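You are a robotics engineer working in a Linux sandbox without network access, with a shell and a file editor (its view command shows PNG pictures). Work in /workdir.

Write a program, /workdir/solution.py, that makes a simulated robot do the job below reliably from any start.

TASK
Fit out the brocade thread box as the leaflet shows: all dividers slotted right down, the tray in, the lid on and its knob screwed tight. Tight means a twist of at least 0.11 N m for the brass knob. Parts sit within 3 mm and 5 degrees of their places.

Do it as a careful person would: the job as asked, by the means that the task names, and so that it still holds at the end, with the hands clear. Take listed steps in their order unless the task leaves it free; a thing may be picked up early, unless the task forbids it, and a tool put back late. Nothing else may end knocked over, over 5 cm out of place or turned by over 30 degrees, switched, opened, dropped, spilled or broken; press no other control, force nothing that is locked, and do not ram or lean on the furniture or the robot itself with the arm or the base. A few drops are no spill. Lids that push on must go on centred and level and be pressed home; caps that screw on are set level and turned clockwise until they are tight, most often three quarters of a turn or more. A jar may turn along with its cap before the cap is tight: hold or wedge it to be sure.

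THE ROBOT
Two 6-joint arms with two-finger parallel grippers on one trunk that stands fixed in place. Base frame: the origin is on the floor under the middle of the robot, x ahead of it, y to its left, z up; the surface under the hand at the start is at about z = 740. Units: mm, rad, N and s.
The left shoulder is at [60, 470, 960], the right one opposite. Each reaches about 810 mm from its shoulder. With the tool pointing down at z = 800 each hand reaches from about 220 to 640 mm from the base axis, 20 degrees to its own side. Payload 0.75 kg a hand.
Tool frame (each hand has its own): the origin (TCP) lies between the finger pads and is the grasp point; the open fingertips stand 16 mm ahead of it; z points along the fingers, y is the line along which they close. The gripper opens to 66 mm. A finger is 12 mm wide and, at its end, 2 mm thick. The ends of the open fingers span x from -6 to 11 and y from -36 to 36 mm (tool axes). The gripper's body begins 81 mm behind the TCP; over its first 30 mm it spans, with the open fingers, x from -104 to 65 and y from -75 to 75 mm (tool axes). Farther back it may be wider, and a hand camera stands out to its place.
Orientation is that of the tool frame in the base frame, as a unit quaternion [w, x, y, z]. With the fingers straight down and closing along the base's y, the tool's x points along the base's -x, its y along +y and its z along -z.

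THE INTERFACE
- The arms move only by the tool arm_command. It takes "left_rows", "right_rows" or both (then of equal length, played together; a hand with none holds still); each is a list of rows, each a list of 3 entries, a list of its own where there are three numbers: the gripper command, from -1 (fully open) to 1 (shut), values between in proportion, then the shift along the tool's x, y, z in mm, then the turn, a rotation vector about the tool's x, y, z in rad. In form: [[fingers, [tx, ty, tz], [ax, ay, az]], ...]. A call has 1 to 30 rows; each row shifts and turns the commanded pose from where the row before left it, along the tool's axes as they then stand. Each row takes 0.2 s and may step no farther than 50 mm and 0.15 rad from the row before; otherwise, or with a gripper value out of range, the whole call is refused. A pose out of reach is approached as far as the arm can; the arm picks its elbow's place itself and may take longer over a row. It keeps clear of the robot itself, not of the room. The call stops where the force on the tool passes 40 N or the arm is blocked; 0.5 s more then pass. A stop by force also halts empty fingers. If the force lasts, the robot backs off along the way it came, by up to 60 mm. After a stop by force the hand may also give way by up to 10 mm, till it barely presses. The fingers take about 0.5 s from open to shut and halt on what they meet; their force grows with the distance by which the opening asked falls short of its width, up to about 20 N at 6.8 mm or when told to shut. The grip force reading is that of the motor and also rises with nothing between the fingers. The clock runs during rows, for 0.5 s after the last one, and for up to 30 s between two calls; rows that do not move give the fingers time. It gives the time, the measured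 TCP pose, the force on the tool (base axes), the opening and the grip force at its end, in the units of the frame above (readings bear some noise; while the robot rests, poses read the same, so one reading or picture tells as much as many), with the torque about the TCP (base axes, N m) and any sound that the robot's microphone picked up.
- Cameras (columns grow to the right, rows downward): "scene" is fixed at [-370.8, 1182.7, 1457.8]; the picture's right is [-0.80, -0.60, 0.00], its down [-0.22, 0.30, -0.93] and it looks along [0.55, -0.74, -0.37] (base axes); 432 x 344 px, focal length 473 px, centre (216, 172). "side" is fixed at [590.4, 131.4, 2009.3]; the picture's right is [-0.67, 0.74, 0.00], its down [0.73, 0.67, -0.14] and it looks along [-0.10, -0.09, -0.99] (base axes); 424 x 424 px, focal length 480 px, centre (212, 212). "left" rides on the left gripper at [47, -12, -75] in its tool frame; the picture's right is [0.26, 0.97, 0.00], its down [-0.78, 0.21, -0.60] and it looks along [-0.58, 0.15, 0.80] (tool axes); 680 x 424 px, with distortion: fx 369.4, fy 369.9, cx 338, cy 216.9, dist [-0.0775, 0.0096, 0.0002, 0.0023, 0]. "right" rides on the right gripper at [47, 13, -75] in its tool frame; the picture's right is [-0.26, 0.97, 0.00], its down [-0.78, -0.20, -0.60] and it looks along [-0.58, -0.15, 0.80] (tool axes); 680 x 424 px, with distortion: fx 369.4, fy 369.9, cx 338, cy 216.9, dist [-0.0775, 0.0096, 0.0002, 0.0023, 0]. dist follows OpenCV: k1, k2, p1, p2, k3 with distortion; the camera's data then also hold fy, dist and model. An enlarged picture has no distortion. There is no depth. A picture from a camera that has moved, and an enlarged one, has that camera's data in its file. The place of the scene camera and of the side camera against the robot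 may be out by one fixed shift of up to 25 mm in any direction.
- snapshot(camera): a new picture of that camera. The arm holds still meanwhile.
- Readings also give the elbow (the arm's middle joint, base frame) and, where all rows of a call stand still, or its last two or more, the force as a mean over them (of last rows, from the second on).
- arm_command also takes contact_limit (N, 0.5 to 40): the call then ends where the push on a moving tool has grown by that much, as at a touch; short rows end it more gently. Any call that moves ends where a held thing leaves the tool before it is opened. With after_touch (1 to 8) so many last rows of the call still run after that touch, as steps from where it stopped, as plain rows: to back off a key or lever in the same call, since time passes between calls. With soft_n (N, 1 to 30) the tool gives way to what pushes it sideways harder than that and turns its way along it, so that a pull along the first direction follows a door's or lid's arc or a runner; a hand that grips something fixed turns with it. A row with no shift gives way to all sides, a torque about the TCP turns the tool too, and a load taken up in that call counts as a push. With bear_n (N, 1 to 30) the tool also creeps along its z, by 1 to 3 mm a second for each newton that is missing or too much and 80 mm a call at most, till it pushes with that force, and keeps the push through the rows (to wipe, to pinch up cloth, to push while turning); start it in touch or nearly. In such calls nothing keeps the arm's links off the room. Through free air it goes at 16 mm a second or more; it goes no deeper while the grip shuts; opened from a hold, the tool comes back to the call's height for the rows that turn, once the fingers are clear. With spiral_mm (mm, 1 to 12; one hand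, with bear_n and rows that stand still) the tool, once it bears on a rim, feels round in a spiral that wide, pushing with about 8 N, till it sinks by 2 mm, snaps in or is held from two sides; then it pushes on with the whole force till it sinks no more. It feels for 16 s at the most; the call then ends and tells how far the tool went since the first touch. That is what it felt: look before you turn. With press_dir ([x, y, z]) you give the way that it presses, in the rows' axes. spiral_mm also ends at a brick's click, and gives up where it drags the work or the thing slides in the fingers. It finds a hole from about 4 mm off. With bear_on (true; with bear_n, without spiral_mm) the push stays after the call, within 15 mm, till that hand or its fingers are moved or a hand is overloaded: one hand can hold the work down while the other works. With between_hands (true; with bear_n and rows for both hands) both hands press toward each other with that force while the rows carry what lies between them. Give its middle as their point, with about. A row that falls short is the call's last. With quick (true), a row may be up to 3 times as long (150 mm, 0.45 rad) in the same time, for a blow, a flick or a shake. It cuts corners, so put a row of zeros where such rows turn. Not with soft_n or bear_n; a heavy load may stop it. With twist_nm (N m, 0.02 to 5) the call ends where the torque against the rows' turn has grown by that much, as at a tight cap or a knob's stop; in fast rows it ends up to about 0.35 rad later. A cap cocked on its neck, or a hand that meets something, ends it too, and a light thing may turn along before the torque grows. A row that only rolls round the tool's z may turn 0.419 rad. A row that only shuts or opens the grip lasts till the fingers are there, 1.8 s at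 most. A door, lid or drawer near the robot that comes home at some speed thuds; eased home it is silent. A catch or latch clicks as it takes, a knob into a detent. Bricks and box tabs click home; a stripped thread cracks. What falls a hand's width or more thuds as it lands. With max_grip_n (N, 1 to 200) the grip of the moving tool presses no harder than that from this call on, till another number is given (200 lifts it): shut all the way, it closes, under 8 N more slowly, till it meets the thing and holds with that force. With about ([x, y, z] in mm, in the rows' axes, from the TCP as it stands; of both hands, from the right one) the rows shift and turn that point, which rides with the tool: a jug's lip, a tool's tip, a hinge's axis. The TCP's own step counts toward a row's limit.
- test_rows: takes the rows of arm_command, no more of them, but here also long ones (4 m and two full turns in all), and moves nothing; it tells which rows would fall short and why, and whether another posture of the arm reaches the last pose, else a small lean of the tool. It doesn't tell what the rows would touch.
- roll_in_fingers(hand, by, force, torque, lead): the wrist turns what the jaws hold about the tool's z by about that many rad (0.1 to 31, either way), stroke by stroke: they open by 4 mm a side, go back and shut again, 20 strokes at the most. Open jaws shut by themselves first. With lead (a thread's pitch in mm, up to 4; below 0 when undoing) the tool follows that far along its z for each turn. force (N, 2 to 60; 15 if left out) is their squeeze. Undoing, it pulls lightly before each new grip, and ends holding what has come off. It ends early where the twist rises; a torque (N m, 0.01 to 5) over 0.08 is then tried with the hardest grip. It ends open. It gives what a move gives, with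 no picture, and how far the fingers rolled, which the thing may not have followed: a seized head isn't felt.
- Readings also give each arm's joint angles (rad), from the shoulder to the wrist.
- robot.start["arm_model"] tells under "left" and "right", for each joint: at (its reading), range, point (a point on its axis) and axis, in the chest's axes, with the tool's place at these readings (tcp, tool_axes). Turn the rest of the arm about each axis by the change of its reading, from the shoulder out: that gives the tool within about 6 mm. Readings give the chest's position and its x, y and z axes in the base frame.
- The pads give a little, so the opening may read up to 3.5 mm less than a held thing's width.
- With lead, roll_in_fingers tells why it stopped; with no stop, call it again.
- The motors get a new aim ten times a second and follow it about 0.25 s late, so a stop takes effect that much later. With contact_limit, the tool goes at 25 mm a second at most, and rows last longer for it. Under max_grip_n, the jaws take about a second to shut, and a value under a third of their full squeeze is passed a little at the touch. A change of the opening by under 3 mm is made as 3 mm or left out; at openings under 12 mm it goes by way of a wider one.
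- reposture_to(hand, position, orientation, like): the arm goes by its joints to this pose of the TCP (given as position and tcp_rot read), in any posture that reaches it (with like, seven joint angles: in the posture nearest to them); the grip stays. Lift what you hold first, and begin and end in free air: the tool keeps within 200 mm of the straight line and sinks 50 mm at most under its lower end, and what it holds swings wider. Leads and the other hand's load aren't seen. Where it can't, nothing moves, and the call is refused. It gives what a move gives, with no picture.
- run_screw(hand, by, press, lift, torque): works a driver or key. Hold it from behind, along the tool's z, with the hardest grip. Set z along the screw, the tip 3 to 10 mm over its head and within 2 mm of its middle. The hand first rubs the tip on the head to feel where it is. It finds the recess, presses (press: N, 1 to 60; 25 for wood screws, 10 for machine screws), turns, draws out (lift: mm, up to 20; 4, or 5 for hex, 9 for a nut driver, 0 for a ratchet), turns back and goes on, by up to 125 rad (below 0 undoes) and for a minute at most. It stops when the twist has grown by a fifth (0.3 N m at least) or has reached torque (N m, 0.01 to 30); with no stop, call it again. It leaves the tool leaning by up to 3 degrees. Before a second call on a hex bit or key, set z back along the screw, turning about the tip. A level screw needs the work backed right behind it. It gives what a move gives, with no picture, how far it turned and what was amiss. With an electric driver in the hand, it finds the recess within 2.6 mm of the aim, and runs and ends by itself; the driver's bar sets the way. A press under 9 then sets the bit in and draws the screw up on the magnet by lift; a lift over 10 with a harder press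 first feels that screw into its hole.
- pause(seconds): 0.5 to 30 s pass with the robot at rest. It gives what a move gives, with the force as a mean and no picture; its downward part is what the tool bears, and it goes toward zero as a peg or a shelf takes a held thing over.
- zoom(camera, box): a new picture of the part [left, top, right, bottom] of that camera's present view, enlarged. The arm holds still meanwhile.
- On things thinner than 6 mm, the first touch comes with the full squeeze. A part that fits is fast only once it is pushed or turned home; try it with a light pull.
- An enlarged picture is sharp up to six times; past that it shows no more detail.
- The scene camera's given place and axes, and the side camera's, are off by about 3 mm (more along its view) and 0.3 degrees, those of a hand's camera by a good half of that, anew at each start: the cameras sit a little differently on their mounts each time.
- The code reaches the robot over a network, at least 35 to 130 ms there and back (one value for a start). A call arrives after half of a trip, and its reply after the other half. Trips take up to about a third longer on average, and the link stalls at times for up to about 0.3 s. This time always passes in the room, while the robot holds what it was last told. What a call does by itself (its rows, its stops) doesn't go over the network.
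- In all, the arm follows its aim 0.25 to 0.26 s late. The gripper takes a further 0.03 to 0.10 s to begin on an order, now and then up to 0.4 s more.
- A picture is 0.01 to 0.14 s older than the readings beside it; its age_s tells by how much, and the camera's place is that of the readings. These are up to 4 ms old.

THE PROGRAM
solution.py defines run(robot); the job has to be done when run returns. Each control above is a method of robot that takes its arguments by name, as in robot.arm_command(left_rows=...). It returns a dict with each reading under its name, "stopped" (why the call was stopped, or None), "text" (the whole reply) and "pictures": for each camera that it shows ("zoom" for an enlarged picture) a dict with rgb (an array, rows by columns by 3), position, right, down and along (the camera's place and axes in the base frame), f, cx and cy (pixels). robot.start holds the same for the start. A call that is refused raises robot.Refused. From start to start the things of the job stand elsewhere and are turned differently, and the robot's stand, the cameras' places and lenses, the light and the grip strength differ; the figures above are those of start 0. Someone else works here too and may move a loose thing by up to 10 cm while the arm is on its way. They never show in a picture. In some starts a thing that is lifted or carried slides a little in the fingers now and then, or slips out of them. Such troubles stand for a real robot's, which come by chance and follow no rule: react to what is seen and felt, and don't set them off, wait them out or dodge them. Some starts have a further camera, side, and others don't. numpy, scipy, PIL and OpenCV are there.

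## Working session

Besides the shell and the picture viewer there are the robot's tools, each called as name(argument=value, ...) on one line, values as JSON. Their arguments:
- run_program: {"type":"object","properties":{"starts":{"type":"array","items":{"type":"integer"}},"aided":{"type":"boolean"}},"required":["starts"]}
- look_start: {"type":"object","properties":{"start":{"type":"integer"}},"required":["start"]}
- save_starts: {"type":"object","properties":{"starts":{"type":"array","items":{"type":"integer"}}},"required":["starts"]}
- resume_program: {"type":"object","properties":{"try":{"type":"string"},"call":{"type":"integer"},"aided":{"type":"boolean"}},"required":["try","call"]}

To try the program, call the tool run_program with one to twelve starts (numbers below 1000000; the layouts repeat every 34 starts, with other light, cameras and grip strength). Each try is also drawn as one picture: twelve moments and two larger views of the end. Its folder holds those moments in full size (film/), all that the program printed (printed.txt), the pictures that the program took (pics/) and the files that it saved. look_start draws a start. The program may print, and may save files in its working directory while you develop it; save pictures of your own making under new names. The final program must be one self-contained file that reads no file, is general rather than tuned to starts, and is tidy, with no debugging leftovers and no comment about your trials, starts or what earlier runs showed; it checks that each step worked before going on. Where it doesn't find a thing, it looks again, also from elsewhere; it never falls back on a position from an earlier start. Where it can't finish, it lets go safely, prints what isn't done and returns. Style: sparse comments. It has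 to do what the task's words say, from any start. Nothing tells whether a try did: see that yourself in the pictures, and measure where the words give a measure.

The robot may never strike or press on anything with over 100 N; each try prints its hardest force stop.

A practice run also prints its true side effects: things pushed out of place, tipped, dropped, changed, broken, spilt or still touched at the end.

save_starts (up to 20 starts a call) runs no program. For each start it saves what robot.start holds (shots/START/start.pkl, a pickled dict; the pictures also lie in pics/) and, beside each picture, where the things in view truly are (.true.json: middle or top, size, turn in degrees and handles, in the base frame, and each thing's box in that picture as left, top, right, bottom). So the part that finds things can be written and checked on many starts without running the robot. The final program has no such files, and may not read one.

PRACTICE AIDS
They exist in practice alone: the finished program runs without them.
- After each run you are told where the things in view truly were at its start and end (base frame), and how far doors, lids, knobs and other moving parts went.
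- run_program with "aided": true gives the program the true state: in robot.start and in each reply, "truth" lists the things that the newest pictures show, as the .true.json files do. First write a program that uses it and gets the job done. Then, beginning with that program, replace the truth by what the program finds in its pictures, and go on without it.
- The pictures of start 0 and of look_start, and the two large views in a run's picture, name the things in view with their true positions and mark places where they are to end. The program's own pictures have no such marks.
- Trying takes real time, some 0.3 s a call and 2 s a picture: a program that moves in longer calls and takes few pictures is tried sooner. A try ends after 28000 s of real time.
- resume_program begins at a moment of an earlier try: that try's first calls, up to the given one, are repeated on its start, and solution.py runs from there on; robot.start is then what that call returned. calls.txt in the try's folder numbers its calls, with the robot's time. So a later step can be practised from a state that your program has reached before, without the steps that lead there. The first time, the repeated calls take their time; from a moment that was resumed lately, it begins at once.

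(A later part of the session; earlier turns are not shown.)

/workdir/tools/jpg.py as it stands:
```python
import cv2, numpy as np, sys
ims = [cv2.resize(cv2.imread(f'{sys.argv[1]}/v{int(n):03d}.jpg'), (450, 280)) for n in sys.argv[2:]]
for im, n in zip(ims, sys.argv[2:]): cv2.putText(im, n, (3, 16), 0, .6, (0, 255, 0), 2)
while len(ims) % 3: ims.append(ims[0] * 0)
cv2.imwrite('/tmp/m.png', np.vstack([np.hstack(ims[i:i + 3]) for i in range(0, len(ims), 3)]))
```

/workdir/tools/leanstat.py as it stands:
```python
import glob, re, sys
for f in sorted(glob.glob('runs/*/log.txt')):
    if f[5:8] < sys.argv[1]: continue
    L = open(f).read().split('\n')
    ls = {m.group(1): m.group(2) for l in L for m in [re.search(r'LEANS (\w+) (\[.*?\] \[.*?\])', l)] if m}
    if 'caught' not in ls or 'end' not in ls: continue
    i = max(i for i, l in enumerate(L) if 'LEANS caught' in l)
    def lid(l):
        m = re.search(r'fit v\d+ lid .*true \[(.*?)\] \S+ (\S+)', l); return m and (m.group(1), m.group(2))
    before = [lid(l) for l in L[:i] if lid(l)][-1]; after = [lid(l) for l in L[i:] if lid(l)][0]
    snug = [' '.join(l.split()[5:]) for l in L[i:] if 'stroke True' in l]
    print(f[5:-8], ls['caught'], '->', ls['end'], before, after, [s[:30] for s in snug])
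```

```bash
cd /workdir; grep -v "^ *fit \|settle" runs/080_start189/log.txt | cut -c1-230 | tail -70; python3 tools/leanstat.py 080 | cut -c1-200; grep -h "LEANS tidied" runs/080*/log.txt
```

```text
 177.0 c96 aside 15.295101798324069 [575.  405.  744.8] yaw 180.0 tilt 0.0
 191.0 c100 knob check 31 knob 0.97 [363.6 -20.6 744.8] yaw 145.9 tilt 0.0 [-0.1  0.2  0. ] [0. 0. 0.]
 194.7 c103 knob check 32 knob 0.98 [363.4 -20.7 744.8] yaw 145.9 tilt 0.0 [0.1 0.3 0. ] [0. 0. 0.]
 207.5 c108 at grasp [-0.7  0.6 -0.4] [-0.1 -0.  -0.1]
 208.5 c109 shut 24.6 [ 3.2 -4.8  1.5]
 211.2 c110 lift 24.6 [0.7 0.  2.9] [0.1 0.1 0.2] [ 1.   0.4 -1.5]
 251.0 c126 pinched box 4.5 [-1.2  0.4 -0.3] [-0.2 -0.1 -0. ] [ 3.  -2.5  4.5]
 257.2 c127 dragged [388.4  24.  745.3] yaw 66.9 tilt 0.6 aim [384.8  25.3 744.8] yaw 66.3 tilt 0.0 4.5 [-0.2  0.6  0.4]
 264.9 c133   fit v033 box 0.81/294/319 [388.5  24.2 744.8] yaw 67.5 tilt 0.1 step [ 0.3 -0.  -0. ] [-0.   0.1  0.6] true [388.0, 20.0] 746.0 -113.0 0
 264.9 c133 box place 101.23405087556456 None
 267.8 c136   fit v034 box 0.80/289/322 [388.6  24.4 744.7] yaw 67.4 tilt 0.0 step [ 0.1 -0.  -0.1] [-0.   0.  -0.1] true [388.0, 20.0] 746.0 -113.0 0
 271.7 c139   fit v035 box 0.85/351/373 [388.2  24.2 745. ] yaw 67.5 tilt 0.2 step [-0.3  0.3  0.2] [-0.   0.2 -0. ] true [388.0, 20.0] 746.0 -113.0 0
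 277.0 c142   fit v036 box 0.84/287/306 [388.4  25.4 744.2] yaw 67.6 tilt 0.2 step [ 0.9  0.5 -0.6] [ 0.1 -0.1  0.1] true [388.0, 20.0] 746.0 -113.0 0
 283.1 c145   fit v037 box 0.86/331/340 [388.3  24.3 744.5] yaw 67.5 tilt 0.1 step [-0.2  0.2 -0.3] [-0.1 -0.1  0. ] true [388.0, 20.0] 746.0 -113.0 0
 288.2 c148   fit v038 box 0.84/302/321 [388.2  24.6 744.5] yaw 67.5 tilt 0.1 step [ 0.1  0.4 -0.3] [ 0.  -0.1 -0. ] true [388.0, 20.0] 746.0 -113.0 0
 291.9 c151   fit v039 box 0.86/361/364 [388.7  24.5 744. ] yaw 67.4 tilt 0.1 step [ 0.2 -0.1 -0.8] [-0.1  0.1 -0.1] true [388.0, 20.0] 746.0 -113.0 0
 299.9 c155   fit v040 box 0.90/337/346 [388.7  24.7 744.8] yaw 67.4 tilt 0.1 step [ 0.3 -0.1  0. ] [ 0.1 -0.1 -0.1] true [388.0, 20.0] 746.0 -113.0 0
 304.1 c158   fit v041 box 0.86/330/356 [388.4  24.7 745.3] yaw 67.5 tilt 0.1 step [0.2 0.3 0.5] [ 0.  -0.1 -0. ] true [388.0, 20.0] 746.0 -113.0 0
 309.1 c161   fit v042 box 0.89/319/327 [388.5  24.9 745.2] yaw 67.5 tilt 0.1 step [0.5 0.2 0.4] [ 0.1 -0.1 -0. ] true [388.0, 20.0] 746.0 -113.0 0
 315.1 c164   fit v043 box 0.91/285/292 [389.   24.5 744.9] yaw 67.5 tilt 0.1 step [ 0.3 -0.3  0.1] [ 0.  -0.1 -0.1] true [388.0, 20.0] 746.0 -113.0 0
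 320.1 c167   fit v044 box 0.90/327/333 [388.2  23.8 744.9] yaw 67.5 tilt 0.1 step [-0.7  0.1  0.1] [0.  0.1 0. ] true [388.0, 20.0] 746.0 -113.0 0
 323.9 c170   fit v045 box 0.92/327/329 [389.   24.8 745.2] yaw 67.3 tilt 0.2 step [ 0.6 -0.3  0.4] [-0.1 -0.2 -0.2] true [388.0, 20.0] 746.0 -113.0 0
 323.9 c170 calib ['[525.   45.5 744.5] yaw 90.3 tilt 0.0', '[388.7  24.6 744.5] yaw 67.5 tilt 0.0'] [0.7 1.2 1.3 0.9 1.  1.1 0.6 1.2 0.8 1.3 1.  1.3 1.2 0.7 0.5 1.6 1.  0.9 0.6 1.2 0.9 0.4 0.8 1.  1.3 1.2]
 323.9 c170    left [ 0.9   0.29 -0.21 -3.97  0.59  0.22  0.06 -0.18 -0.2   0.01] [ 0.18 -0.17  0.23] [ 0.17 -0.06 -0.1 ]
 323.9 c170    right [-0.47  0.38 -0.11  2.86 -0.79  1.91  0.16  0.14  0.05 -0.17] [ 0.16  0.05 -0.04] [ 0.17  0.04 -0.01]
 323.9 c170 calib ['[525.   45.5 744.5] yaw 90.3 tilt 0.0', '[388.7  24.6 744.5] yaw 67.5 tilt 0.0'] [0.7 1.2 1.3 0.9 1.  1.1 0.6 1.2 0.8 1.3 1.  1.3 1.2 0.7 0.5 1.6 1.  0.9 0.6 1.2 0.9 0.4 0.8 1.  1.3 1.2]
 323.9 c170    left [ 0.9   0.29 -0.21 -3.97  0.59  0.22  0.06 -0.18 -0.2   0.01] [ 0.18 -0.17  0.23] [ 0.17 -0.06 -0.1 ]
 323.9 c170    right [-0.47  0.38 -0.11  2.86 -0.79  1.91  0.16  0.14  0.05 -0.17] [ 0.16  0.05 -0.04] [ 0.17  0.04 -0.01]
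 323.9 c170 CHECKPOINT 170 long
 323.9 c170 ===== long left cost 36.9 lean 24
 338.1 c175   fit v046 long 0.78/195/209 [643.1 306.1 743.5] yaw 90.3 tilt 0.1 step [ 0.2  1.8 -1. ] [-0.1 -0.  -0.2] true [645.0, 300.0] 746.0 -90.0 0
 342.7 c178   fit v047 long 0.57/78/96 [643.4 306.8 744.3] yaw 90.3 tilt 0.3 step [ 0.3 -0.9 -0.1] [-0.3 -0.   0.1] true [645.0, 300.0] 746.0 -90.0 0
 363.6 c186 at grasp [ 0.2 -1.1  0.5] [ 0.2 -0.2 -0.1]
 364.4 c187 shut 2.2 [ 7.2 -0.5  2.4]
 367.2 c188 lift 2.2 [-0.1 -1.  -0.9] [-0.   0.2  0. ] [-4.3  0.5  0.2]
 379.2 c194   fit v048 box 0.88/297/309 [388.1  24.6 744.7] yaw 67.5 tilt 0.1 step [-0.2  0.5  0.2] [0.1 0.1 0.1] true [388.0, 20.0] 746.0 -113.0 0
 379.2 c194   fit v048 long 0.69/109/127 [408.5  17.3 833.5] yaw 81.9 tilt 1.1 step [ 0.  -0.2 -0.9] [-0.8  0.7  0.3] true [408.0, 13.0] 834.0 -98.0 0
 379.2 c194 hover [ 1.  -0.1 84.9] [-1.   0.6 14.4] [-1.   1.5 -1.6] 2.2
 393.6 c200   fit v049 box 0.90/294/303 [388.1  24.1 744.7] yaw 67.4 tilt 0.1 step [-0.5 -0.1  0. ] [ 0.   0.  -0.2] true [388.0, 19.0] 746.0 -113.0 0
 393.6 c200   fit v049 long 0.66/64/81 [407.3  15.9 793.3] yaw 67.4 tilt 0.4 step [0.  0.2 0.1] [-0.   0.3  0.1] true [407.0, 11.0] 794.0 -113.0 1
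 393.6 c200 square seen [-0.2  0.7 44.6] [-0.1  0.3 -0. ] [ 1.3 -1.6 -0.7] 2.2
 398.9 c202 in [-0.5  0.2 41.2] [-0.  -0.1 -0.3] [-3.6  3.2  0. ] 2.2
 400.9 c204 feel 0.0 [-0.2 -0.8  6.7] [-0.3 -0.  -0.2]
 404.9 c208   fit v050 box 0.87/344/358 [387.9  23.9 744.7] yaw 67.4 tilt 0.1 step [-0.3  0.   0. ] [ 0.  0. -0.] true [388.0, 19.0] 746.0 -113.0 0
 404.9 c208   fit v050 long 0.60/120/153 [409.3  16.4 756.1] yaw 66.3 tilt 0.9 step [ 1.3 -1.1  7.4] [-0.1  0.8 -1. ] true [408.0, 11.0] 757.0 -113.0 2
 404.9 c208 SEATED? long True [ 1.25 -2.85  5.99] [1.95 0.67 8.8 ]
 413.7 c214   fit v052 box 0.86/263/275 [388.2  23.6 744.5] yaw 67.3 tilt 0.1 step [-0.1 -0.4 -0.3] [-0.1  0.  -0.1] true [388.0, 19.0] 746.0 -113.0 0
 413.7 c214   fit v052 long 0.86/160/164 [410.3  14.3 755.8] yaw 66.4 tilt 1.0 step [-0.  -2.5  7.4] [-0.5 -0.9 -0.9] true [408.0, 11.0] 757.0 -113.0 2
 413.7 c214 SEATED? long True [-0.68 -3.91  5.9 ] [ 0.02 -0.68  8.84]
 413.7 c214 Traceback (most recent call last):
  File "solution.py", line 2294, in run
    job.work()
    ~~~~~~~~^^
  File "solution.py", line 2251, in work
    self.fit_all()
    ~~~~~~~~~~~~^^
  File "solution.py", line 2265, in fit_all
    self.retry(part, lambda: self.fit_part(part))
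    ~~~~~~~~~~^^^^^^^^^^^^^^^^^^^^^^^^^^^^^^^^^^^
  File "solution.py", line 2083, in retry
    if attempt():
       ~~~~~~~^^
  File "solution.py", line 2265, in <lambda>
    self.retry(part, lambda: self.fit_part(part))
                             ~~~~~~~~~~~~~^^^^^^
  File "solution.py", line 2187, in fit_part
    raise Trouble(f'the {part.kind} is out of reach')
<run_path>.Trouble: the long is out of reach

 417.4 c216 LEANS tidied [0, 0, 0] [0, 0, 0] [2, 0] [0] [0]
080_start176 [1, 0, 0] [0, 0, 0] -> [1, 0, 0] [0, 0, 0] ('361.0, 15.0', '-107.0') ('363.0, 13.0', '-108.0') ['-0.21 [-0.3 1.3 0.3] [ 1. -0.7']
080_start183 [0, 0, 1] [0, 0, 0] -> [0, 2, 0] [0, 0, 0] ('395.0, 37.0', '-107.0') ('396.0, 38.0', '-106.0') ['-0.16 [ 1. -0.9 0.1] [-0.3 -1.']
080_start188 [0, 0, 0] [0, 0, 0] -> [0, 0, 0] [0, 0, 0] ('363.0, 35.0', '-99.0') ('365.0, 33.0', '-100.0') ['-0.12 [ 1.8 -1.6 2.2] [ 1.3 -2']
080_start190 [0, 1, 0] [0, 0, 0] -> [0, 1, 0] [0, 0, 0] ('402.0, 60.0', '-109.0') ('403.0, 58.0', '-111.0') ['-0.17 [-1.7 1.3 0.6] [ 2.3 -1.']
080_start191 [0, 0, 0] [0, 0, 0] -> [0, 0, 0] [0, 0, 0] ('365.0, 9.0', '-106.0') ('367.0, 10.0', '-107.0') ['-0.11 [-1.1 -1.1 1.1] [ 1.1 1.']
080_start192 [0, 0, 0] [0, 0, 0] -> [0, 0, 0] [0, 0, 0] ('364.0, 11.0', '-105.0') ('366.0, 12.0', '-108.0') ['-0.12 [1.7 3.5 0.2] [ 0.7 1.5 ']
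080_start193 [0, 0, 0] [0, 0, 0] -> [0, 0, 0] [0, 0, 0] ('335.0, -3.0', '-115.0') ('336.0, -3.0', '-116.0') ['-0.13 [1.7 3.4 0.5] [ 0.7 1.3 ']
080_start194 [0, 0, 0] [0, 0, 0] -> [0, 0, 0] [0, 0, 0] ('350.0, -5.0', '-112.0') ('352.0, -7.0', '-113.0') ['-0.08 [ 1.3 -2.5 2.2] [ 1.9 -1']
080_start195 [0, 0, 2] [0, 0, 0] -> [0, 0, 2] [0, 0, 0] ('408.0, 41.0', '-90.0') ('409.0, 39.0', '-92.0') ['-0.11 [0.2 0.3 1. ] [ 3.1 -3.2']
080_start196 [0, 0, 0] [0, 0, 0] -> [0, 0, 0] [0, 0, 0] ('379.0, 42.0', '-109.0') ('380.0, 39.0', '-112.0') ['-0.11 [ 0.9 -2. 2.1] [ 0.8 -1.']
080_start197 [0, 0, 0] [0, 0, 0] -> [0, 2, 0] [0, 0, 0] ('341.0, 17.0', '-113.0') ('342.0, 17.0', '-113.0') ['-0.08 [0.7 1.8 0.5] [ 0.7 1.7 ']
1576.4 c765 LEANS tidied [0, 0, 0] [0, 0, 0] [0, 0] [0] [0]
1513.2 c758 LEANS tidied [0, 2, 0] [0, 0, 0] [0, 0] [0] [0]
1502.8 c746 LEANS tidied [0, 0, 0] [0, 0, 0] [0, 0] [0] [0]
 417.4 c216 LEANS tidied [0, 0, 0] [0, 0, 0] [2, 0] [0] [0]
1546.2 c747 LEANS tidied [0, 1, 0] [0, 0, 0] [0, 0] [0] [0]
1474.2 c751 LEANS tidied [0, 0, 0] [0, 0, 0] [0, 0] [0] [0]
1613.6 c817 LEANS tidied [0, 0, 0] [0, 0, 0] [0, 0] [0] [0]
1520.8 c750 LEANS tidied [0, 0, 0] [0, 0, 0] [0, 0] [0] [0]
1625.3 c791 LEANS tidied [0, 0, 0] [0, 0, 0] [0, 0] [0] [0]
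1706.7 c832 LEANS tidied [0, 0, 2] [0, 0, 0] [0, 0] [0] [0]
1600.5 c805 LEANS tidied [0, 0, 0] [0, 0, 0] [0, 0] [0] [0]
1446.5 c724 LEANS tidied [0, 2, 0] [0, 0, 0] [0, 0] [0] [0]
```

View /workdir/runs/080_start189/film.png

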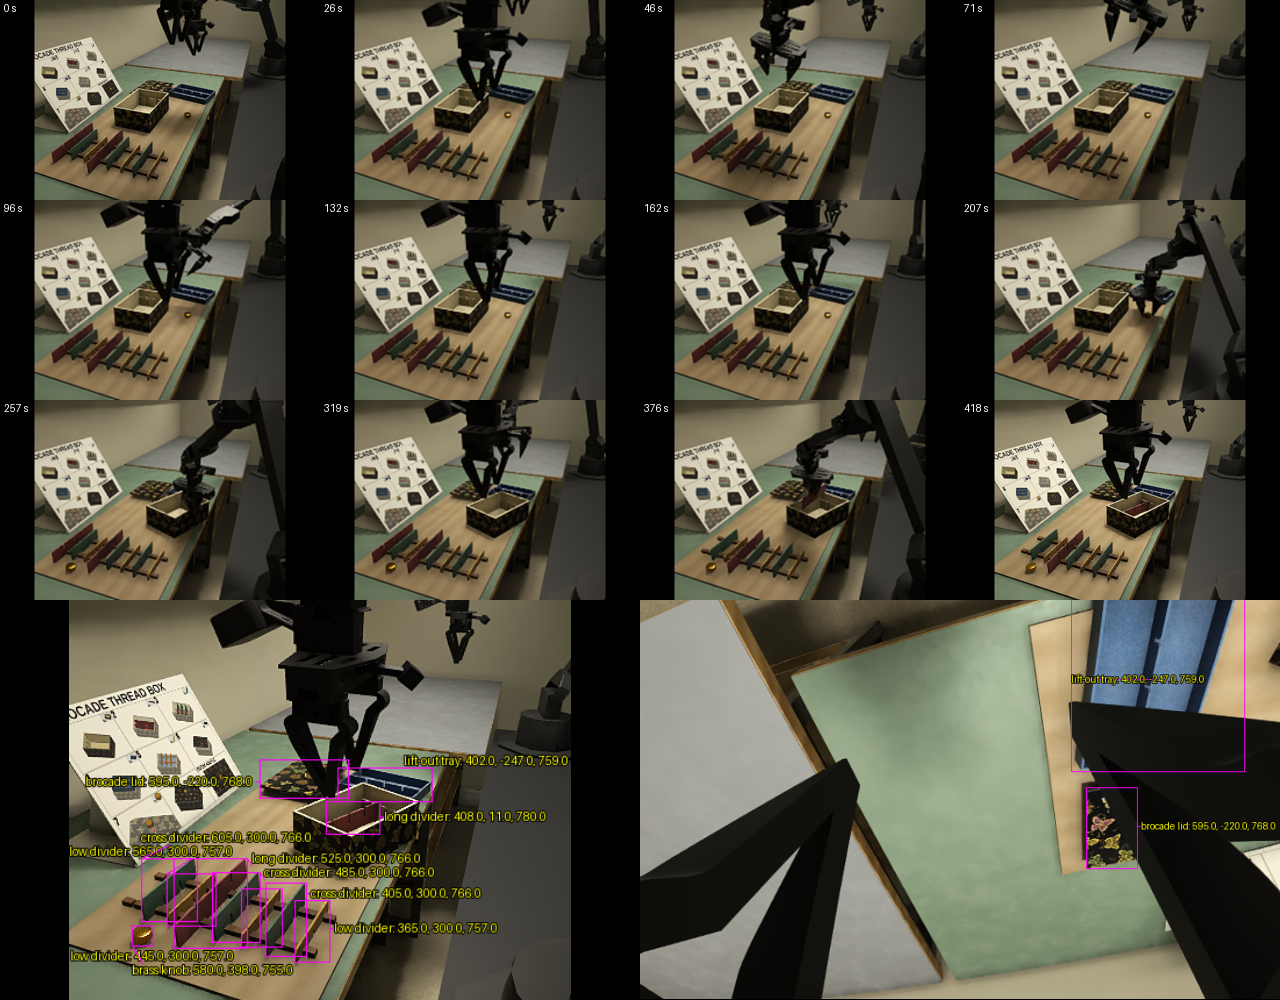

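```bash
cd /workdir && python3 tools/jpg.py runs/080_start189 50 52; grep -n -B3 -A6 "LOST" runs/080_start195/log.txt | grep -v settle | cut -c1-210 | head -60; echo; grep -n -B6 -A3 "LOST" runs/080_start196/log.txt | grep -v settle| cut -c1-200; echo; grep -h "SEATED?" runs/0[5-8]*/log.txt | awk '{print $4,$5}' | sort | uniq -c; for f in runs/0[6-8]*/log.txt; do awk -v f=$f '/SEATED\?/{ if (prev && $1-pt<14) print f, $0; prev=1; pt=$1}' $f; done | cut -c1-170
```

```text
334- 570.3 c291 CHECKPOINT 291 cross
335- 570.3 c291 ===== cross left cost 7.2 lean 9
336- 575.2 c294   fit v062 cross 0.16/28/155 [472.3 355.7 744. ] yaw 98.0 tilt 5.0 step [-5.7 -3.6  0.3] [5.  0.1 0.3] true [461.0, 355.0] 746.0 -82.0 7
337: 575.2 c294 LOST the cross is not where it was
338- 582.8 c298   fit v063 cross 0.66/84/105 [470.3 360.4 743.2] yaw 98.1 tilt 24.7 step [-0.8 -2.3 -0.4] [-24.7   0.    0.4] true [461.0, 355.0] 746.0 -82.0 7
339- 582.8 c298   fit v063 cross 0.66/86/106 [470.4 360.  743.3] yaw 98.1 tilt 24.8 step [-0.3 -0.   0. ] [-0.  0. -0.] true [461.0, 355.0] 746.0 -82.0 7
340- 582.8 c298   fit v063 cross 0.38/81/140 [405.9 492.9 755.7] yaw 8.7 tilt 0.3 step [14.2  0.5  6. ] [-0.1 -0.3 -1.3] true [461.0, 355.0] 746.0 -82.0 7
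341- 582.8 c298   fit v063 cross 0.39/81/135 [411.6 493.5 758.1] yaw 8.7 tilt 0.8 step [ 5.7 -0.3  2.4] [ 0.  -0.5 -0.1] true [461.0, 355.0] 746.0 -82.0 7
342- 582.8 c298   fit v063 cross 0.33/75/140 [368.9 489.3 755.1] yaw 6.3 tilt 1.8 step [13.7  3.   5.4] [ 1.5 -0.9 -3.7] true [381.0, 344.0] 746.0 -82.0 7
343- 582.8 c298   fit v063 cross 0.35/79/140 [374.9 489.9 757.2] yaw 6.2 tilt 2.1 step [ 6. -0.  2.] [ 0.  -0.5 -0.1] true [381.0, 344.0] 746.0 -82.0 7
--
457- 686.5 c343 CHECKPOINT 343 cross
458- 686.5 c343 ===== cross left cost 12.6 lean 15
459- 690.8 c346   fit v071 cross 0.30/47/154 [392.8 356.2 743.5] yaw 98.3 tilt 13.3 step [ 5.4 -4.9 -0.2] [13.3 -0.1  0.6] true [382.0, 344.0] 746.0 -82.0 8
460: 690.8 c346 LOST the cross is not where it was
461- 699.4 c350   fit v072 cross 0.75/111/119 [390.1 350.8 742.4] yaw 98.1 tilt 24.2 step [ 0.4 -1.6 -1.2] [-24.2  -0.1   0.4] true [382.0, 344.0] 746.0 -82.0 8
462- 699.4 c350   fit v072 cross 0.74/112/119 [390.1 351.  742.3] yaw 98.1 tilt 24.2 step [ 0.2  0.  -0.1] [-0. -0. -0.] true [382.0, 344.0] 746.0 -82.0 8
463- 699.4 c350   fit v072 cross 0.43/85/154 [313.7 479.  749.5] yaw 8.2 tilt 3.1 step [-0.2  1.  -0.1] [ 3.1  0.  -1.8] true [382.0, 344.0] 746.0 -82.0 8
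464- 699.4 c350   fit v072 cross 0.44/86/154 [313.6 479.  749.5] yaw 8.2 tilt 3.1 step [-0.1  0.  -0. ] [ 0.  0. -0.] true [382.0, 344.0] 746.0 -82.0 8
465- 699.4 c350   fit v072 cross 0.35/74/174 [280.5 -68.9 750. ] yaw 104.3 tilt 0.3 step [0.  3.6 0.4] [ 0.3  0.  -0.7] true [408.0, 46.0] 750.0 -179.0 0
466- 699.4 c350   fit v072 cross 0.14/18/118 [280.  -69.1 750. ] yaw 104.2 tilt 0.3 step [-0.   0.6  0. ] [ 0.  0. -0.] true [408.0, 46.0] 750.0 -179.0 0

576-1149.6 c575 at grasp [-0.7 -0.8 -0.2] [ 0.1 -0.1  0.1]
577-1150.6 c576 shut 0.0 [ 0.8  0.3 -0.2]
578:1150.6 c576 LOST the fingers missed the knob
579-1162.9 c585 knob near [483. 428. 743.] 100 0.97 [477.5 426.2 743.4] yaw 0.0 tilt 0.0
580-1167.3 c588 knob near [477. 426. 743.] 101 0.96 [476.7 426.  743.4] yaw 0.0 tilt 0.0
581-1172.6 c591 knob near [477. 426. 743.] 102 0.97 [476.5 426.7 743.4] yaw 0.0 tilt 0.0

    105 cross True
     83 long True
    106 low True
      7 tray False
     34 tray True
runs/065_start165/log.txt  596.5 c289 SEATED? long True [ 0.45 -0.29 -0.53] [0.71 0.59 0.7 ]
runs/065_start167/log.txt  455.3 c237 SEATED? long True [ 0.35 -0.66 -0.27] [0.72 0.16 1.47]
runs/065_start169/log.txt  425.4 c227 SEATED? long True [ 0.7  -0.44 -0.67] [ 0.82 -0.14 -0.09]
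runs/065_start170/log.txt  488.4 c254 SEATED? long True [ 0.51 -0.71 -0.92] [0.74 0.03 0.11]
runs/065_start171/log.txt  793.4 c409 SEATED? tray True [-0.6   0.93  0.12] [-0.35  1.28  1.92]
runs/065_start175/log.txt  805.8 c400 SEATED? tray True [ 0.29 -0.73 -0.75] [ 0.74 -0.2   0.95]
runs/079_start177/log.txt  417.9 c223 SEATED? long True [ 0.06 -0.72 -0.02] [ 0.09 -0.27  0.14]
runs/079_start180/log.txt  463.6 c242 SEATED? long True [ 0.01 -0.88 -0.09] [ 0.12 -0.23  0.41]
runs/079_start182/log.txt  515.8 c265 SEATED? long True [ 0.13 -0.72  0.37] [0.16 0.01 0.54]
runs/079_start184/log.txt  910.4 c457 SEATED? tray True [ 1.04 -1.26 -1.87] [ 1.41 -0.75 -0.08]
runs/079_start185/log.txt  826.5 c407 SEATED? tray False [0. 0. 0.] [0. 0. 0.]
runs/079_start185/log.txt  830.8 c412 SEATED? tray True [-0.08 -0.94 -2.71] [1.29 0.59 0.72]
runs/080_start189/log.txt  413.7 c214 SEATED? long True [-0.68 -3.91  5.9 ] [ 0.02 -0.68  8.84]
runs/080_start193/log.txt  475.2 c246 SEATED? long True [ 0.35 -0.13 -0.75] [ 0.37 -0.05 -0.63]
runs/080_start194/log.txt  544.9 c269 SEATED? long True [ 0.15 -0.67  0.12] [ 0.25 -0.04  0.61]
runs/080_start195/log.txt  918.7 c450 SEATED? tray False [0. 0. 0.] [0. 0. 0.]
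runs/080_start195/log.txt  922.8 c455 SEATED? tray True [-2.44  0.27  0.28] [-1.54  1.29  2.03]
runs/080_start197/log.txt  420.8 c221 SEATED? long True [ 0.61 -0.52 -0.49] [ 0.69 -0.01 -0.12]
```

View /tmp/m.png

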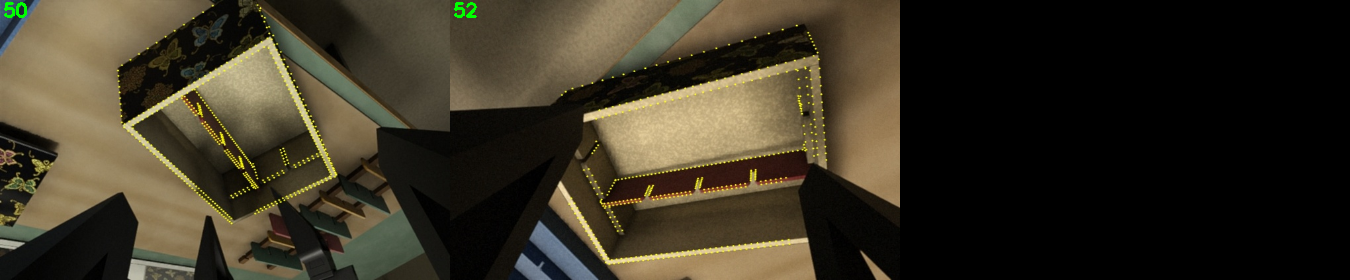

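```bash
cd /workdir && awk 'NR>=334 && NR<=460' runs/080_start195/log.txt | grep -v "settle" | grep -v "v063 cross 0.[0-4]" | cut -c1-190 | awk '!/v06[45] cross/ || NR%5==0' | head -50;  python3 tools/jpg.py runs/080_start195 62 63 64 65 66 67; grep -n "fit v0[0-9][0-9] \(cross\|long\|low\)" runs/080_start195/log.txt | grep -v " 0$" | cut -c1-170 | awk 'NR<=12'
```

```text
 570.3 c291 CHECKPOINT 291 cross
 570.3 c291 ===== cross left cost 7.2 lean 9
 575.2 c294   fit v062 cross 0.16/28/155 [472.3 355.7 744. ] yaw 98.0 tilt 5.0 step [-5.7 -3.6  0.3] [5.  0.1 0.3] true [461.0, 355.0] 746.0 -82.0 7
 575.2 c294 LOST the cross is not where it was
 582.8 c298   fit v063 cross 0.66/84/105 [470.3 360.4 743.2] yaw 98.1 tilt 24.7 step [-0.8 -2.3 -0.4] [-24.7   0.    0.4] true [461.0, 355.0] 746.0 -82.0 7
 582.8 c298   fit v063 cross 0.66/86/106 [470.4 360.  743.3] yaw 98.1 tilt 24.8 step [-0.3 -0.   0. ] [-0.  0. -0.] true [461.0, 355.0] 746.0 -82.0 7
 582.8 c298   fit v063 cross 0.62/92/119 [464.3 360.3 755.5] yaw 98.6 tilt 24.8 step [  0.1 -12.5   5.9] [-24.8  -0.1  -1.5] true [461.0, 355.0] 746.0 -82.0 7
 582.8 c298   fit v063 cross 0.65/95/119 [464.3 360.4 755.5] yaw 98.6 tilt 24.8 step [ 0.1 -0.  -0.1] [-0.1 -0.  -0. ] true [461.0, 355.0] 746.0 -82.0 7
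 582.8 c298   fit v063 cross 0.67/103/120 [381.7 353.  751.4] yaw 98.3 tilt 17.1 step [-0.4 -7.8  1.7] [-17.1  -0.   -1.7] true [381.0, 344.0] 746.0 -82.0 7
 582.8 c298   fit v063 cross 0.70/108/123 [381.7 352.9 751.3] yaw 98.3 tilt 17.0 step [-0.1  0.1 -0.1] [ 0.1  0.  -0. ] true [381.0, 344.0] 746.0 -82.0 7
 582.8 c298   fit v063 cross 0.52/79/111 [382.6 332.7 754.7] yaw 98.9 tilt 112.9 step [ 2.4  5.  -1.3] [22.9 -0.9  1.1] true [381.0, 344.0] 746.0 -82.0 7
 582.8 c298   fit v063 cross 0.52/78/110 [382.7 332.8 754.5] yaw 98.8 tilt 113.0 step [ 0.1 -0.1  0.1] [ 0. -0.  0.] true [381.0, 344.0] 746.0 -82.0 7
 582.8 c298   fit v063 cross 0.55/12/17 [352.  -95.8 749. ] yaw 84.9 tilt 91.8 step [ 0.3 -0.7 -2.1] [ 1.8 -0.1  0. ] true [410.0, 95.0] 750.0 -1.0 0
 582.8 c298   fit v063 cross 0.50/12/18 [351.8 -95.8 749. ] yaw 84.8 tilt 91.8 step [-0.1 -0.1 -0.2] [ 0. -0.  0.] true [410.0, 95.0] 750.0 -1.0 0
 599.3 c304   fit v064 cross 0.67/216/263 [457.2 358.8 743.8] yaw 98.1 tilt 7.3 step [ 0.7 11.8  6.1] [17.4 -0.2  0. ] true [461.0, 355.0] 746.0 -82.0 7
 599.3 c304   fit v065 cross 0.73/141/145 [458.1 358.8 742.6] yaw 98.2 tilt 7.2 step [-0.1 -0.8 -1.3] [ 0.1 -0.1  0.1] true [461.0, 355.0] 746.0 -82.0 7
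 599.3 c304   fit v064 cross 0.10/24/155 [454.8 358.  749. ] yaw 97.9 tilt 58.0 step [-0.3 -1.   2.4] [-0.3  0.1 -0. ] true [461.0, 355.0] 746.0 -82.0 7
 599.3 c304   fit v064 cross 0.35/121/256 [452.1 358.6 783.4] yaw 97.9 tilt 149.2 step [ 1.1 12.2 -0.8] [24.  -0.1  0.1] true [461.0, 355.0] 746.0 -82.0 7
 599.3 c304   fit v065 cross 0.58/106/142 [453.1 358.  782.5] yaw 98.3 tilt 172.8 step [-0.3  0.7  1. ] [ 0.2  0.1 -0.1] true [461.0, 355.0] 746.0 -82.0 7
 599.3 c304   fit v064 cross 0.20/28/154 [471.3 355.7 774.2] yaw 97.7 tilt 170.4 step [-2.7 -0.4 -0.9] [-0.  -0.4  0.1] true [461.0, 355.0] 746.0 -82.0 7
 599.3 c304   fit v064 cross 0.18/65/311 [476.4 361.4 755. ] yaw 97.7 tilt 74.7 step [0.5 5.1 5. ] [10.   0.5  0.4] true [461.0, 355.0] 746.0 -82.0 7
 599.3 c304   fit v065 cross 0.54/62/68 [477.6 361.9 752.5] yaw 97.9 tilt 39.7 step [ 0.1 -0.  -0.5] [ 0. -0. -0.] true [461.0, 355.0] 746.0 -82.0 7
 599.3 c304 ===== cross left cost 10.1 lean 9
 613.2 c309   fit v066 cross 0.75/143/156 [457.7 359.3 742.4] yaw 98.2 tilt 7.0 step [-0.1 -0.  -0.4] [0.1 0.2 0.1] true [461.0, 355.0] 746.0 -82.0 7
 617.9 c312   fit v067 cross 0.61/75/95 [456.6 359.1 742.2] yaw 98.3 tilt 6.8 step [-0.   1.1 -0. ] [0.2 0.1 0.1] true [461.0, 355.0] 746.0 -82.0 7
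 628.7 c316 at grasp [0.  0.6 0.8] [-0.3 -0.2 -0.2]
 629.7 c317 shut 1.8 [0.3 0.  0.5]
 632.5 c318 lift 1.8 [ 1.1 -0.4 -0.3] [ 0.1  0.1 -0.1] [-0.1  0.4 -0.4]
 646.1 c324   fit v068 box 0.92/247/250 [404.1  51.  743.7] yaw 87.8 tilt 0.2 step [-0.2 -0.2 -0.2] [ 0.   0.1 -0.1] true [408.0, 48.0] 746.0 -93.0 0
 646.1 c324   fit v068 cross 0.70/121/137 [403.3  51.6 835.2] yaw -18.6 tilt 1.0 step [-0.1  0.6  0.2] [0.6 0.5 0.6] true [407.0, 48.0] 837.0 160.0 0
 646.1 c324 hover [-1.1  0.6 87.5] [  0.9   0.4 -16.4] [-2.5  3.2 -0.3] 1.8
 660.8 c330   fit v069 box 0.91/252/260 [404.2  50.1 743.9] yaw 90.0 tilt 0.1 step [-0.9 -0.1  0.2] [-0.1 -0.   2.3] true [408.0, 47.0] 746.0 -90.0 0
 660.8 c330   fit v069 cross 0.68/64/67 [405.   50.6 794.8] yaw -2.2 tilt 1.3 step [ 0.9 -0.2 -0. ] [-0.  -1.6  0. ] true [408.0, 48.0] 794.0 177.0 3
 660.8 c330 square seen [ 0.7  0.5 46.9] [-0.  -1.4 -2.2] [-1.   2.2 -0.7] 1.8
 669.7 c333 in [-0.  -0.4 20.1] [-0.1  0.1 -0.1] [ 0.9 -2.8 -0.7] 1.8
 682.5 c339 feel 0.0 [-0.9  1.3 -1.6] [0.1 0.  0.2]
 686.5 c343   fit v070 box 0.89/326/340 [403.6  48.8 743.8] yaw 89.7 tilt 0.2 step [-1.3  0.6 -0.2] [ 0.  -0.  -0.3] true [408.0, 46.0] 746.0 -91.0 0
 686.5 c343   fit v070 cross 0.74/88/96 [403.7  48.8 747.9] yaw 1.3 tilt 0.3 step [0.1 0.1 0.2] [ 0.3 -0.   1.6] true [408.0, 46.0] 750.0 -179.0 0
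 686.5 c343 SEATED? cross True [ 0.04 -1.89  0.1 ] [0.2  1.83 0.23]
 686.5 c343 CHECKPOINT 343 cross
 686.5 c343 ===== cross left cost 12.6 lean 15
 690.8 c346   fit v071 cross 0.30/47/154 [392.8 356.2 743.5] yaw 98.3 tilt 13.3 step [ 5.4 -4.9 -0.2] [13.3 -0.1  0.6] true [382.0, 344.0] 746.0 -82.0 8
 690.8 c346 LOST the cross is not where it was
273: 438.4 c226   fit v052 long 0.75/192/209 [505.4 365.6 742.3] yaw 97.5 tilt 9.0 step [-0.3  2.2 -1.4] [-9.  -0.1 -0.2] true [508.0, 361.0] 746.0 -83.0 9
274: 443.0 c229   fit v053 long 0.80/120/124 [499.9 365.7 744. ] yaw 97.6 tilt 1.7 step [-0.1  3.4 -0.1] [-1.7  0.   0.1] true [508.0, 361.0] 746.0 -83.0 9
284: 469.8 c241   fit v054 long 0.62/111/143 [389.7  56.1 832.1] yaw 101.6 tilt 1.3 step [-0.7 -0.9 -1.3] [-0.7  0.3  0.1] true [393.0, 53.0] 833.0 -79.0 1
305: 506.4 c260   fit v057 cross 0.67/136/156 [582.1 376.2 741.2] yaw 97.9 tilt 9.0 step [-0.   4.8 -2.5] [-9.  -0.1  0.2] true [584.0, 371.0] 746.0 -82.0 9
306: 511.0 c263   fit v058 cross 0.86/46/47 [575.8 376.9 743.9] yaw 97.9 tilt 1.5 step [ 0.   3.6 -0.2] [-1.5 -0.   0. ] true [584.0, 371.0] 746.0 -82.0 9
323: 552.3 c281   fit v060 cross 0.70/89/95 [405.4  96.5 793.6] yaw 178.2 tilt 0.2 step [-0.5  0.3 -0.2] [-0.   0.1 -0. ] true [409.0, 93.0] 795.0 -2.0 1
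336: 575.2 c294   fit v062 cross 0.16/28/155 [472.3 355.7 744. ] yaw 98.0 tilt 5.0 step [-5.7 -3.6  0.3] [5.  0.1 0.3] true [461.0, 355.0] 746.0 -82.0 7
338: 582.8 c298   fit v063 cross 0.66/84/105 [470.3 360.4 743.2] yaw 98.1 tilt 24.7 step [-0.8 -2.3 -0.4] [-24.7   0.    0.4] true [461.0, 355.0] 746.0 -82.0 7
339: 582.8 c298   fit v063 cross 0.66/86/106 [470.4 360.  743.3] yaw 98.1 tilt 24.8 step [-0.3 -0.   0. ] [-0.  0. -0.] true [461.0, 355.0] 746.0 -82.0 7
340: 582.8 c298   fit v063 cross 0.38/81/140 [405.9 492.9 755.7] yaw 8.7 tilt 0.3 step [14.2  0.5  6. ] [-0.1 -0.3 -1.3] true [461.0, 355.0] 746.0 -82.0 7
341: 582.8 c298   fit v063 cross 0.39/81/135 [411.6 493.5 758.1] yaw 8.7 tilt 0.8 step [ 5.7 -0.3  2.4] [ 0.  -0.5 -0.1] true [461.0, 355.0] 746.0 -82.0 7
342: 582.8 c298   fit v063 cross 0.33/75/140 [368.9 489.3 755.1] yaw 6.3 tilt 1.8 step [13.7  3.   5.4] [ 1.5 -0.9 -3.7] true [381.0, 344.0] 746.0 -82.0 7
```

View /tmp/m.png

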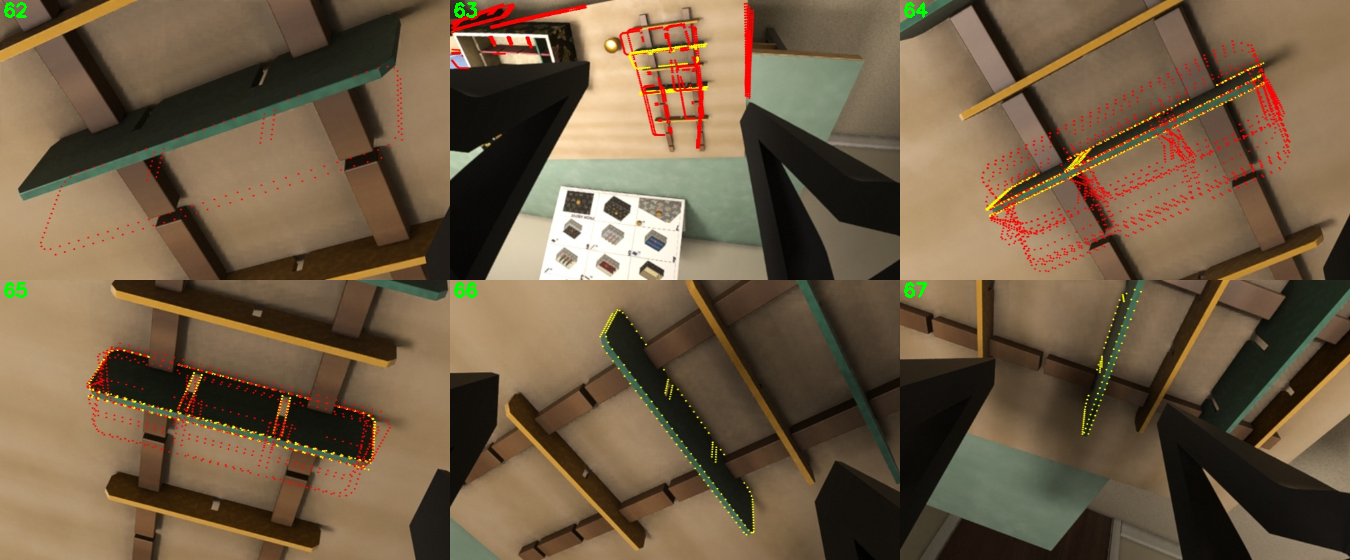

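```bash
cd /workdir && grep -n "draw\|dragged\|pinched\| rack \|calib \[\|cards\|box place" runs/080_start195/log.txt | cut -c1-220; awk '/dragged/{n++; f=1} f&&/fit v.* box/{print; f=0}' runs/080_start195/log.txt | cut -c1-200; echo; for f in runs/0[6-8]*/log.txt; do if grep -q "pinched rack" $f; then echo $f; grep -A1 "===== \(long\|cross\|low\)" $f | grep fit | awk '{printf "%s %s | ", $5, $6} END{print ""}'; fi; done
```

```text
29:  91.6 c55 calib ['[620.5  44.2 744.1] yaw 90.1 tilt 0.0'] [0.9 1.2 0.7 1.1 1.7 1.  0.9 1.  0.8 0.9]
37: 118.5 c70 calib ['[621.2  44.2 743.8] yaw 90.4 tilt 0.0'] [1.1 1.4 1.1 1.3 1.5 1.3 1.1 1.5 0.8 1.3 1.2 2.  0.8 0.9 1.1]
40: 118.5 c70 calib ['[621.2  44.2 743.8] yaw 90.4 tilt 0.0'] [1.1 1.4 1.1 1.3 1.5 1.3 1.1 1.5 0.8 1.3 1.2 2.  0.8 0.9 1.1]
105: 133.0 c74 cards [(0.14, 'low'), (0.22, 'low'), (0.24, 'cross'), (0.05, 'cross'), (0.89, 'long'), (0.78, 'cross'), (0.94, 'low'), (0.79, 'long')]
152: 140.6 c77 cards [(0.87, 'long'), (0.88, 'cross'), (0.8, 'low'), (0.95, 'long'), (0.89, 'cross'), (0.93, 'low'), (0.71, 'cross'), (0.92, 'low')]
190: 177.9 c94 draw 229.40857801163932 [230, 229, 234, 234, 229] [-59.1 -27.4   0. ] yaw 9.3 tilt 0.0 [-120.   40.    0.]
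191: 185.5 c97   fit v030 rack 0.59/64/102 [599.9 304.6 741.8] yaw -89.7 tilt 0.2 step [ 0.7 -2.5 -2. ] [-0.2  0.1 -0.2] 
195: 199.5 c103 pinched rack 11.9 [-0.1 -0.2 -0.4] [-0.1  0.  -0.1] [0.9 0.6 0.5]
196: 208.4 c107 dragged [487.4 363.9 746.1] yaw -81.7 tilt 0.7 aim [486.3 370.9 743.8] yaw -80.3 tilt 0.0 11.9 [ 2.  -3.4 -0.2]
198: 216.6 c113 box place 154.47367836997827 [399.3  51.2 743.8] yaw 85.6 tilt 0.0
216: 275.3 c141 pinched box 4.7 [-1.3  1.2  0.8] [-0.2 -0.4 -0.2] [ 4.4 -3.5  0.8]
217: 281.9 c142 dragged [407.6  53.7 744.8] yaw 86.5 tilt 0.4 aim [399.3  51.2 743.8] yaw 85.6 tilt 0.0 4.7 [ 1.9 -0.9 -0.3]
219: 289.3 c148 box place 108.14623089393939 None
232: 349.6 c185 calib ['[621.1  43.9 743.7] yaw 90.3 tilt 0.0', '[408.4  54.5 743.7] yaw 87.0 tilt 0.0'] [1.3 1.5 0.8 1.3 1.6 1.3 1.1 1.2 1.  1.4 1.4 2.1 1.  0.8 1.5 0.7 1.4 0.8 1.2 1.5 1.2 0.7 1.2 0.7 1.7 0.9 0.8]
235: 349.6 c185 calib ['[621.1  43.9 743.7] yaw 90.3 tilt 0.0', '[408.4  54.5 743.7] yaw 87.0 tilt 0.0'] [1.3 1.5 0.8 1.3 1.6 1.3 1.1 1.2 1.  1.4 1.4 2.1 1.  0.8 1.5 0.7 1.4 0.8 1.2 1.5 1.2 0.7 1.2 0.7 1.7 0.9 0.8]
859:1674.5 c816   fit v127 rack 0.77/207/234 [478.6 361.9 740.1] yaw -82.0 tilt 0.5 step [ 0.4 -9.3 -3.6] [-0.5  0.2  0.4] 
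864:1691.2 c823 pinched rack 11.9 [ 0.2 -0.5 -0.3] [ 0.1  0.1 -0. ] [ 0.4  0.1 -0.2]
865:1699.9 c827 dragged [601.  311.4 741.5] yaw -89.9 tilt 0.6 aim [602.4 305.3 743.8] yaw -89.6 tilt 0.0 11.9 [-5.9  2.6  0.6]
 216.6 c113   fit v031 box 0.82/298/312 [539.4 107.  743.7] yaw 97.6 tilt 0.1 step [-0.5  2.3 -0.2] [-0.   0.1 -0.6] true [543.0, 103.0] 746.0 -83.0 0
 289.3 c148   fit v034 box 0.80/296/318 [409.1  54.6 744.3] yaw 87.0 tilt 0.1 step [ 1.1 -1.5  0.5] [-0.   0.1  0.4] true [413.0, 52.0] 746.0 -93.0 0

runs/065_start165/log.txt
long 0.75/190/209 | long 0.79/199/208 | cross 0.75/150/156 | cross 0.72/148/156 | cross 0.64/135/157 | low 0.84/105/109 | low 0.82/105/110 | low 0.81/100/110 | 
runs/065_start166/log.txt
long 0.79/191/207 | long 0.82/200/209 | cross 0.79/148/155 | cross 0.77/153/155 | cross 0.73/151/155 | low 0.88/106/107 | low 0.88/106/107 | low 0.87/101/107 | 
runs/065_start167/log.txt
long 0.78/189/207 | long 0.82/201/209 | cross 0.81/150/156 | cross 0.81/155/156 | cross 0.76/150/156 | low 0.84/102/107 | low 0.85/104/107 | low 0.87/105/108 | 
runs/065_start168/log.txt
long 0.78/195/209 | long 0.72/189/207 | cross 0.70/144/156 | cross 0.67/130/156 | cross 0.74/145/156 | low 0.84/105/108 | low 0.84/104/105 | low 0.82/103/107 | 
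runs/065_start170/log.txt
long 0.83/197/209 | long 0.84/202/209 | cross 0.82/147/154 | cross 0.83/151/154 | cross 0.72/138/155 | low 0.88/103/105 | low 0.87/104/107 | low 0.86/102/109 | 
runs/065_start171/log.txt
long 0.77/196/208 | long 0.76/197/209 | cross 0.75/152/156 | cross 0.64/130/155 | cross 0.61/126/155 | low 0.84/105/107 | low 0.83/103/106 | low 0.84/102/107 | 
runs/065_start172/log.txt
long 0.83/197/209 | long 0.82/200/209 | cross 0.78/152/155 | cross 0.69/134/155 | cross 0.78/151/155 | low 0.87/106/107 | low 0.85/104/108 | low 0.77/103/109 | 
runs/065_start173/log.txt
long 0.80/194/207 | long 0.78/190/208 | cross 0.66/139/156 | cross 0.65/126/155 | cross 0.70/147/156 | low 0.85/106/109 | low 0.86/105/108 | low 0.88/104/105 | 
runs/065_start174/log.txt
long 0.81/196/209 | long 0.82/200/209 | cross 0.81/152/154 | cross 0.76/150/156 | cross 0.72/140/156 | low 0.88/108/109 | low 0.87/104/107 | low 0.86/104/110 | 
runs/065_start175/log.txt
long 0.81/196/207 | long 0.78/194/209 | cross 0.79/152/155 | cross 0.77/151/156 | cross 0.77/149/155 | low 0.88/106/108 | low 0.88/106/107 | low 0.83/98/105 | 
runs/079_start176/log.txt
long 0.73/190/208 | long 0.79/198/206 | long 0.80/201/207 | long 0.80/198/206 | long 0.80/202/207 | long 0.80/198/207 | long 0.80/200/207 | 
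runs/079_start178/log.txt
long 0.79/196/208 | long 0.76/191/209 | cross 0.66/139/155 | cross 0.63/128/155 | cross 0.60/116/156 | low 0.86/107/109 | low 0.87/106/107 | low 0.86/102/107 | 
runs/079_start182/log.txt
long 0.80/196/209 | long 0.75/185/209 | cross 0.72/153/157 | cross 0.74/152/156 | cross 0.68/125/155 | low 0.85/104/105 | low 0.83/102/107 | low 0.83/103/107 | 
runs/079_start184/log.txt
long 0.80/198/207 | long 0.75/186/209 | cross 0.66/136/156 | cross 0.66/132/155 | cross 0.77/152/154 | low 0.87/106/107 | low 0.87/108/108 | low 0.85/103/108 | 
runs/079_start185/log.txt
long 0.78/194/207 | long 0.73/185/207 | cross 0.65/131/156 | cross 0.65/129/155 | cross 0.65/126/155 | low 0.86/107/107 | low 0.86/106/108 | low 0.85/103/109 | 
runs/079_start186/log.txt
long 0.82/198/207 | long 0.83/200/207 | cross 0.71/141/155 | cross 0.74/146/155 | cross 0.73/146/156 | low 0.87/106/109 | low 0.88/105/107 | low 0.88/106/107 | 
runs/079_start187/log.txt
long 0.79/194/209 | long 0.80/194/209 | cross 0.79/152/155 | cross 0.77/149/155 | cross 0.78/151/154 | low 0.89/107/107 | low 0.88/104/107 | low 0.87/104/107 | 
runs/080_start176/log.txt
long 0.73/191/207 | long 0.78/197/207 | cross 0.65/137/155 | cross 0.72/145/155 | cross 0.70/144/155 | low 0.85/105/108 | low 0.86/106/108 | low 0.74/99/108 | 
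runs/080_start183/log.txt
long 0.82/199/209 | long 0.82/201/209 | cross 0.77/147/156 | cross 0.67/132/156 | cross 0.71/137/155 | low 0.89/105/107 | low 0.87/106/107 | low 0.87/106/108 | 
runs/080_start188/log.txt
long 0.77/194/207 | long 0.72/185/207 | cross 0.66/137/156 | cross 0.71/144/156 | cross 0.75/147/155 | low 0.83/101/105 | low 0.84/100/105 | low 0.83/105/107 | 
runs/080_start190/log.txt
long 0.84/195/207 | long 0.85/196/207 | cross 0.80/149/155 | cross 0.78/153/156 | cross 0.70/142/157 | low 0.89/106/109 | low 0.88/107/109 | low 0.86/105/109 | 
runs/080_start191/log.txt
long 0.82/194/207 | long 0.83/199/207 | cross 0.79/154/156 | cross 0.75/147/155 | cross 0.72/142/156 | low 0.89/106/107 | low 0.87/105/109 | low 0.86/105/108 | 
runs/080_start192/log.txt
long 0.78/192/209 | long 0.82/200/209 | cross 0.74/150/155 | cross 0.75/150/155 | cross 0.70/145/155 | low 0.88/106/107 | low 0.87/106/107 | low 0.86/101/108 | 
runs/080_start194/log.txt
long 0.82/193/206 | long 0.81/193/209 | cross 0.72/146/155 | cross 0.76/149/155 | cross 0.71/143/155 | low 0.87/104/105 | low 0.87/104/105 | low 0.88/106/107 | 
runs/080_start195/log.txt
long 0.81/197/209 | long 0.75/192/209 | cross 0.67/136/156 | cross 0.16/28/155 | cross 0.75/143/156 | cross 0.30/47/154 | cross 0.74/144/155 | low 0.87/104/107 | low 0.86/106/107 | low 0.83/103/108 | 
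runs/080_start196/log.txt
long 0.77/189/209 | long 0.83/200/207 | cross 0.81/151/154 | cross 0.79/145/154 | cross 0.77/146/154 | low 0.88/106/107 | low 0.88/107/107 | low 0.85/106/108 | 
```

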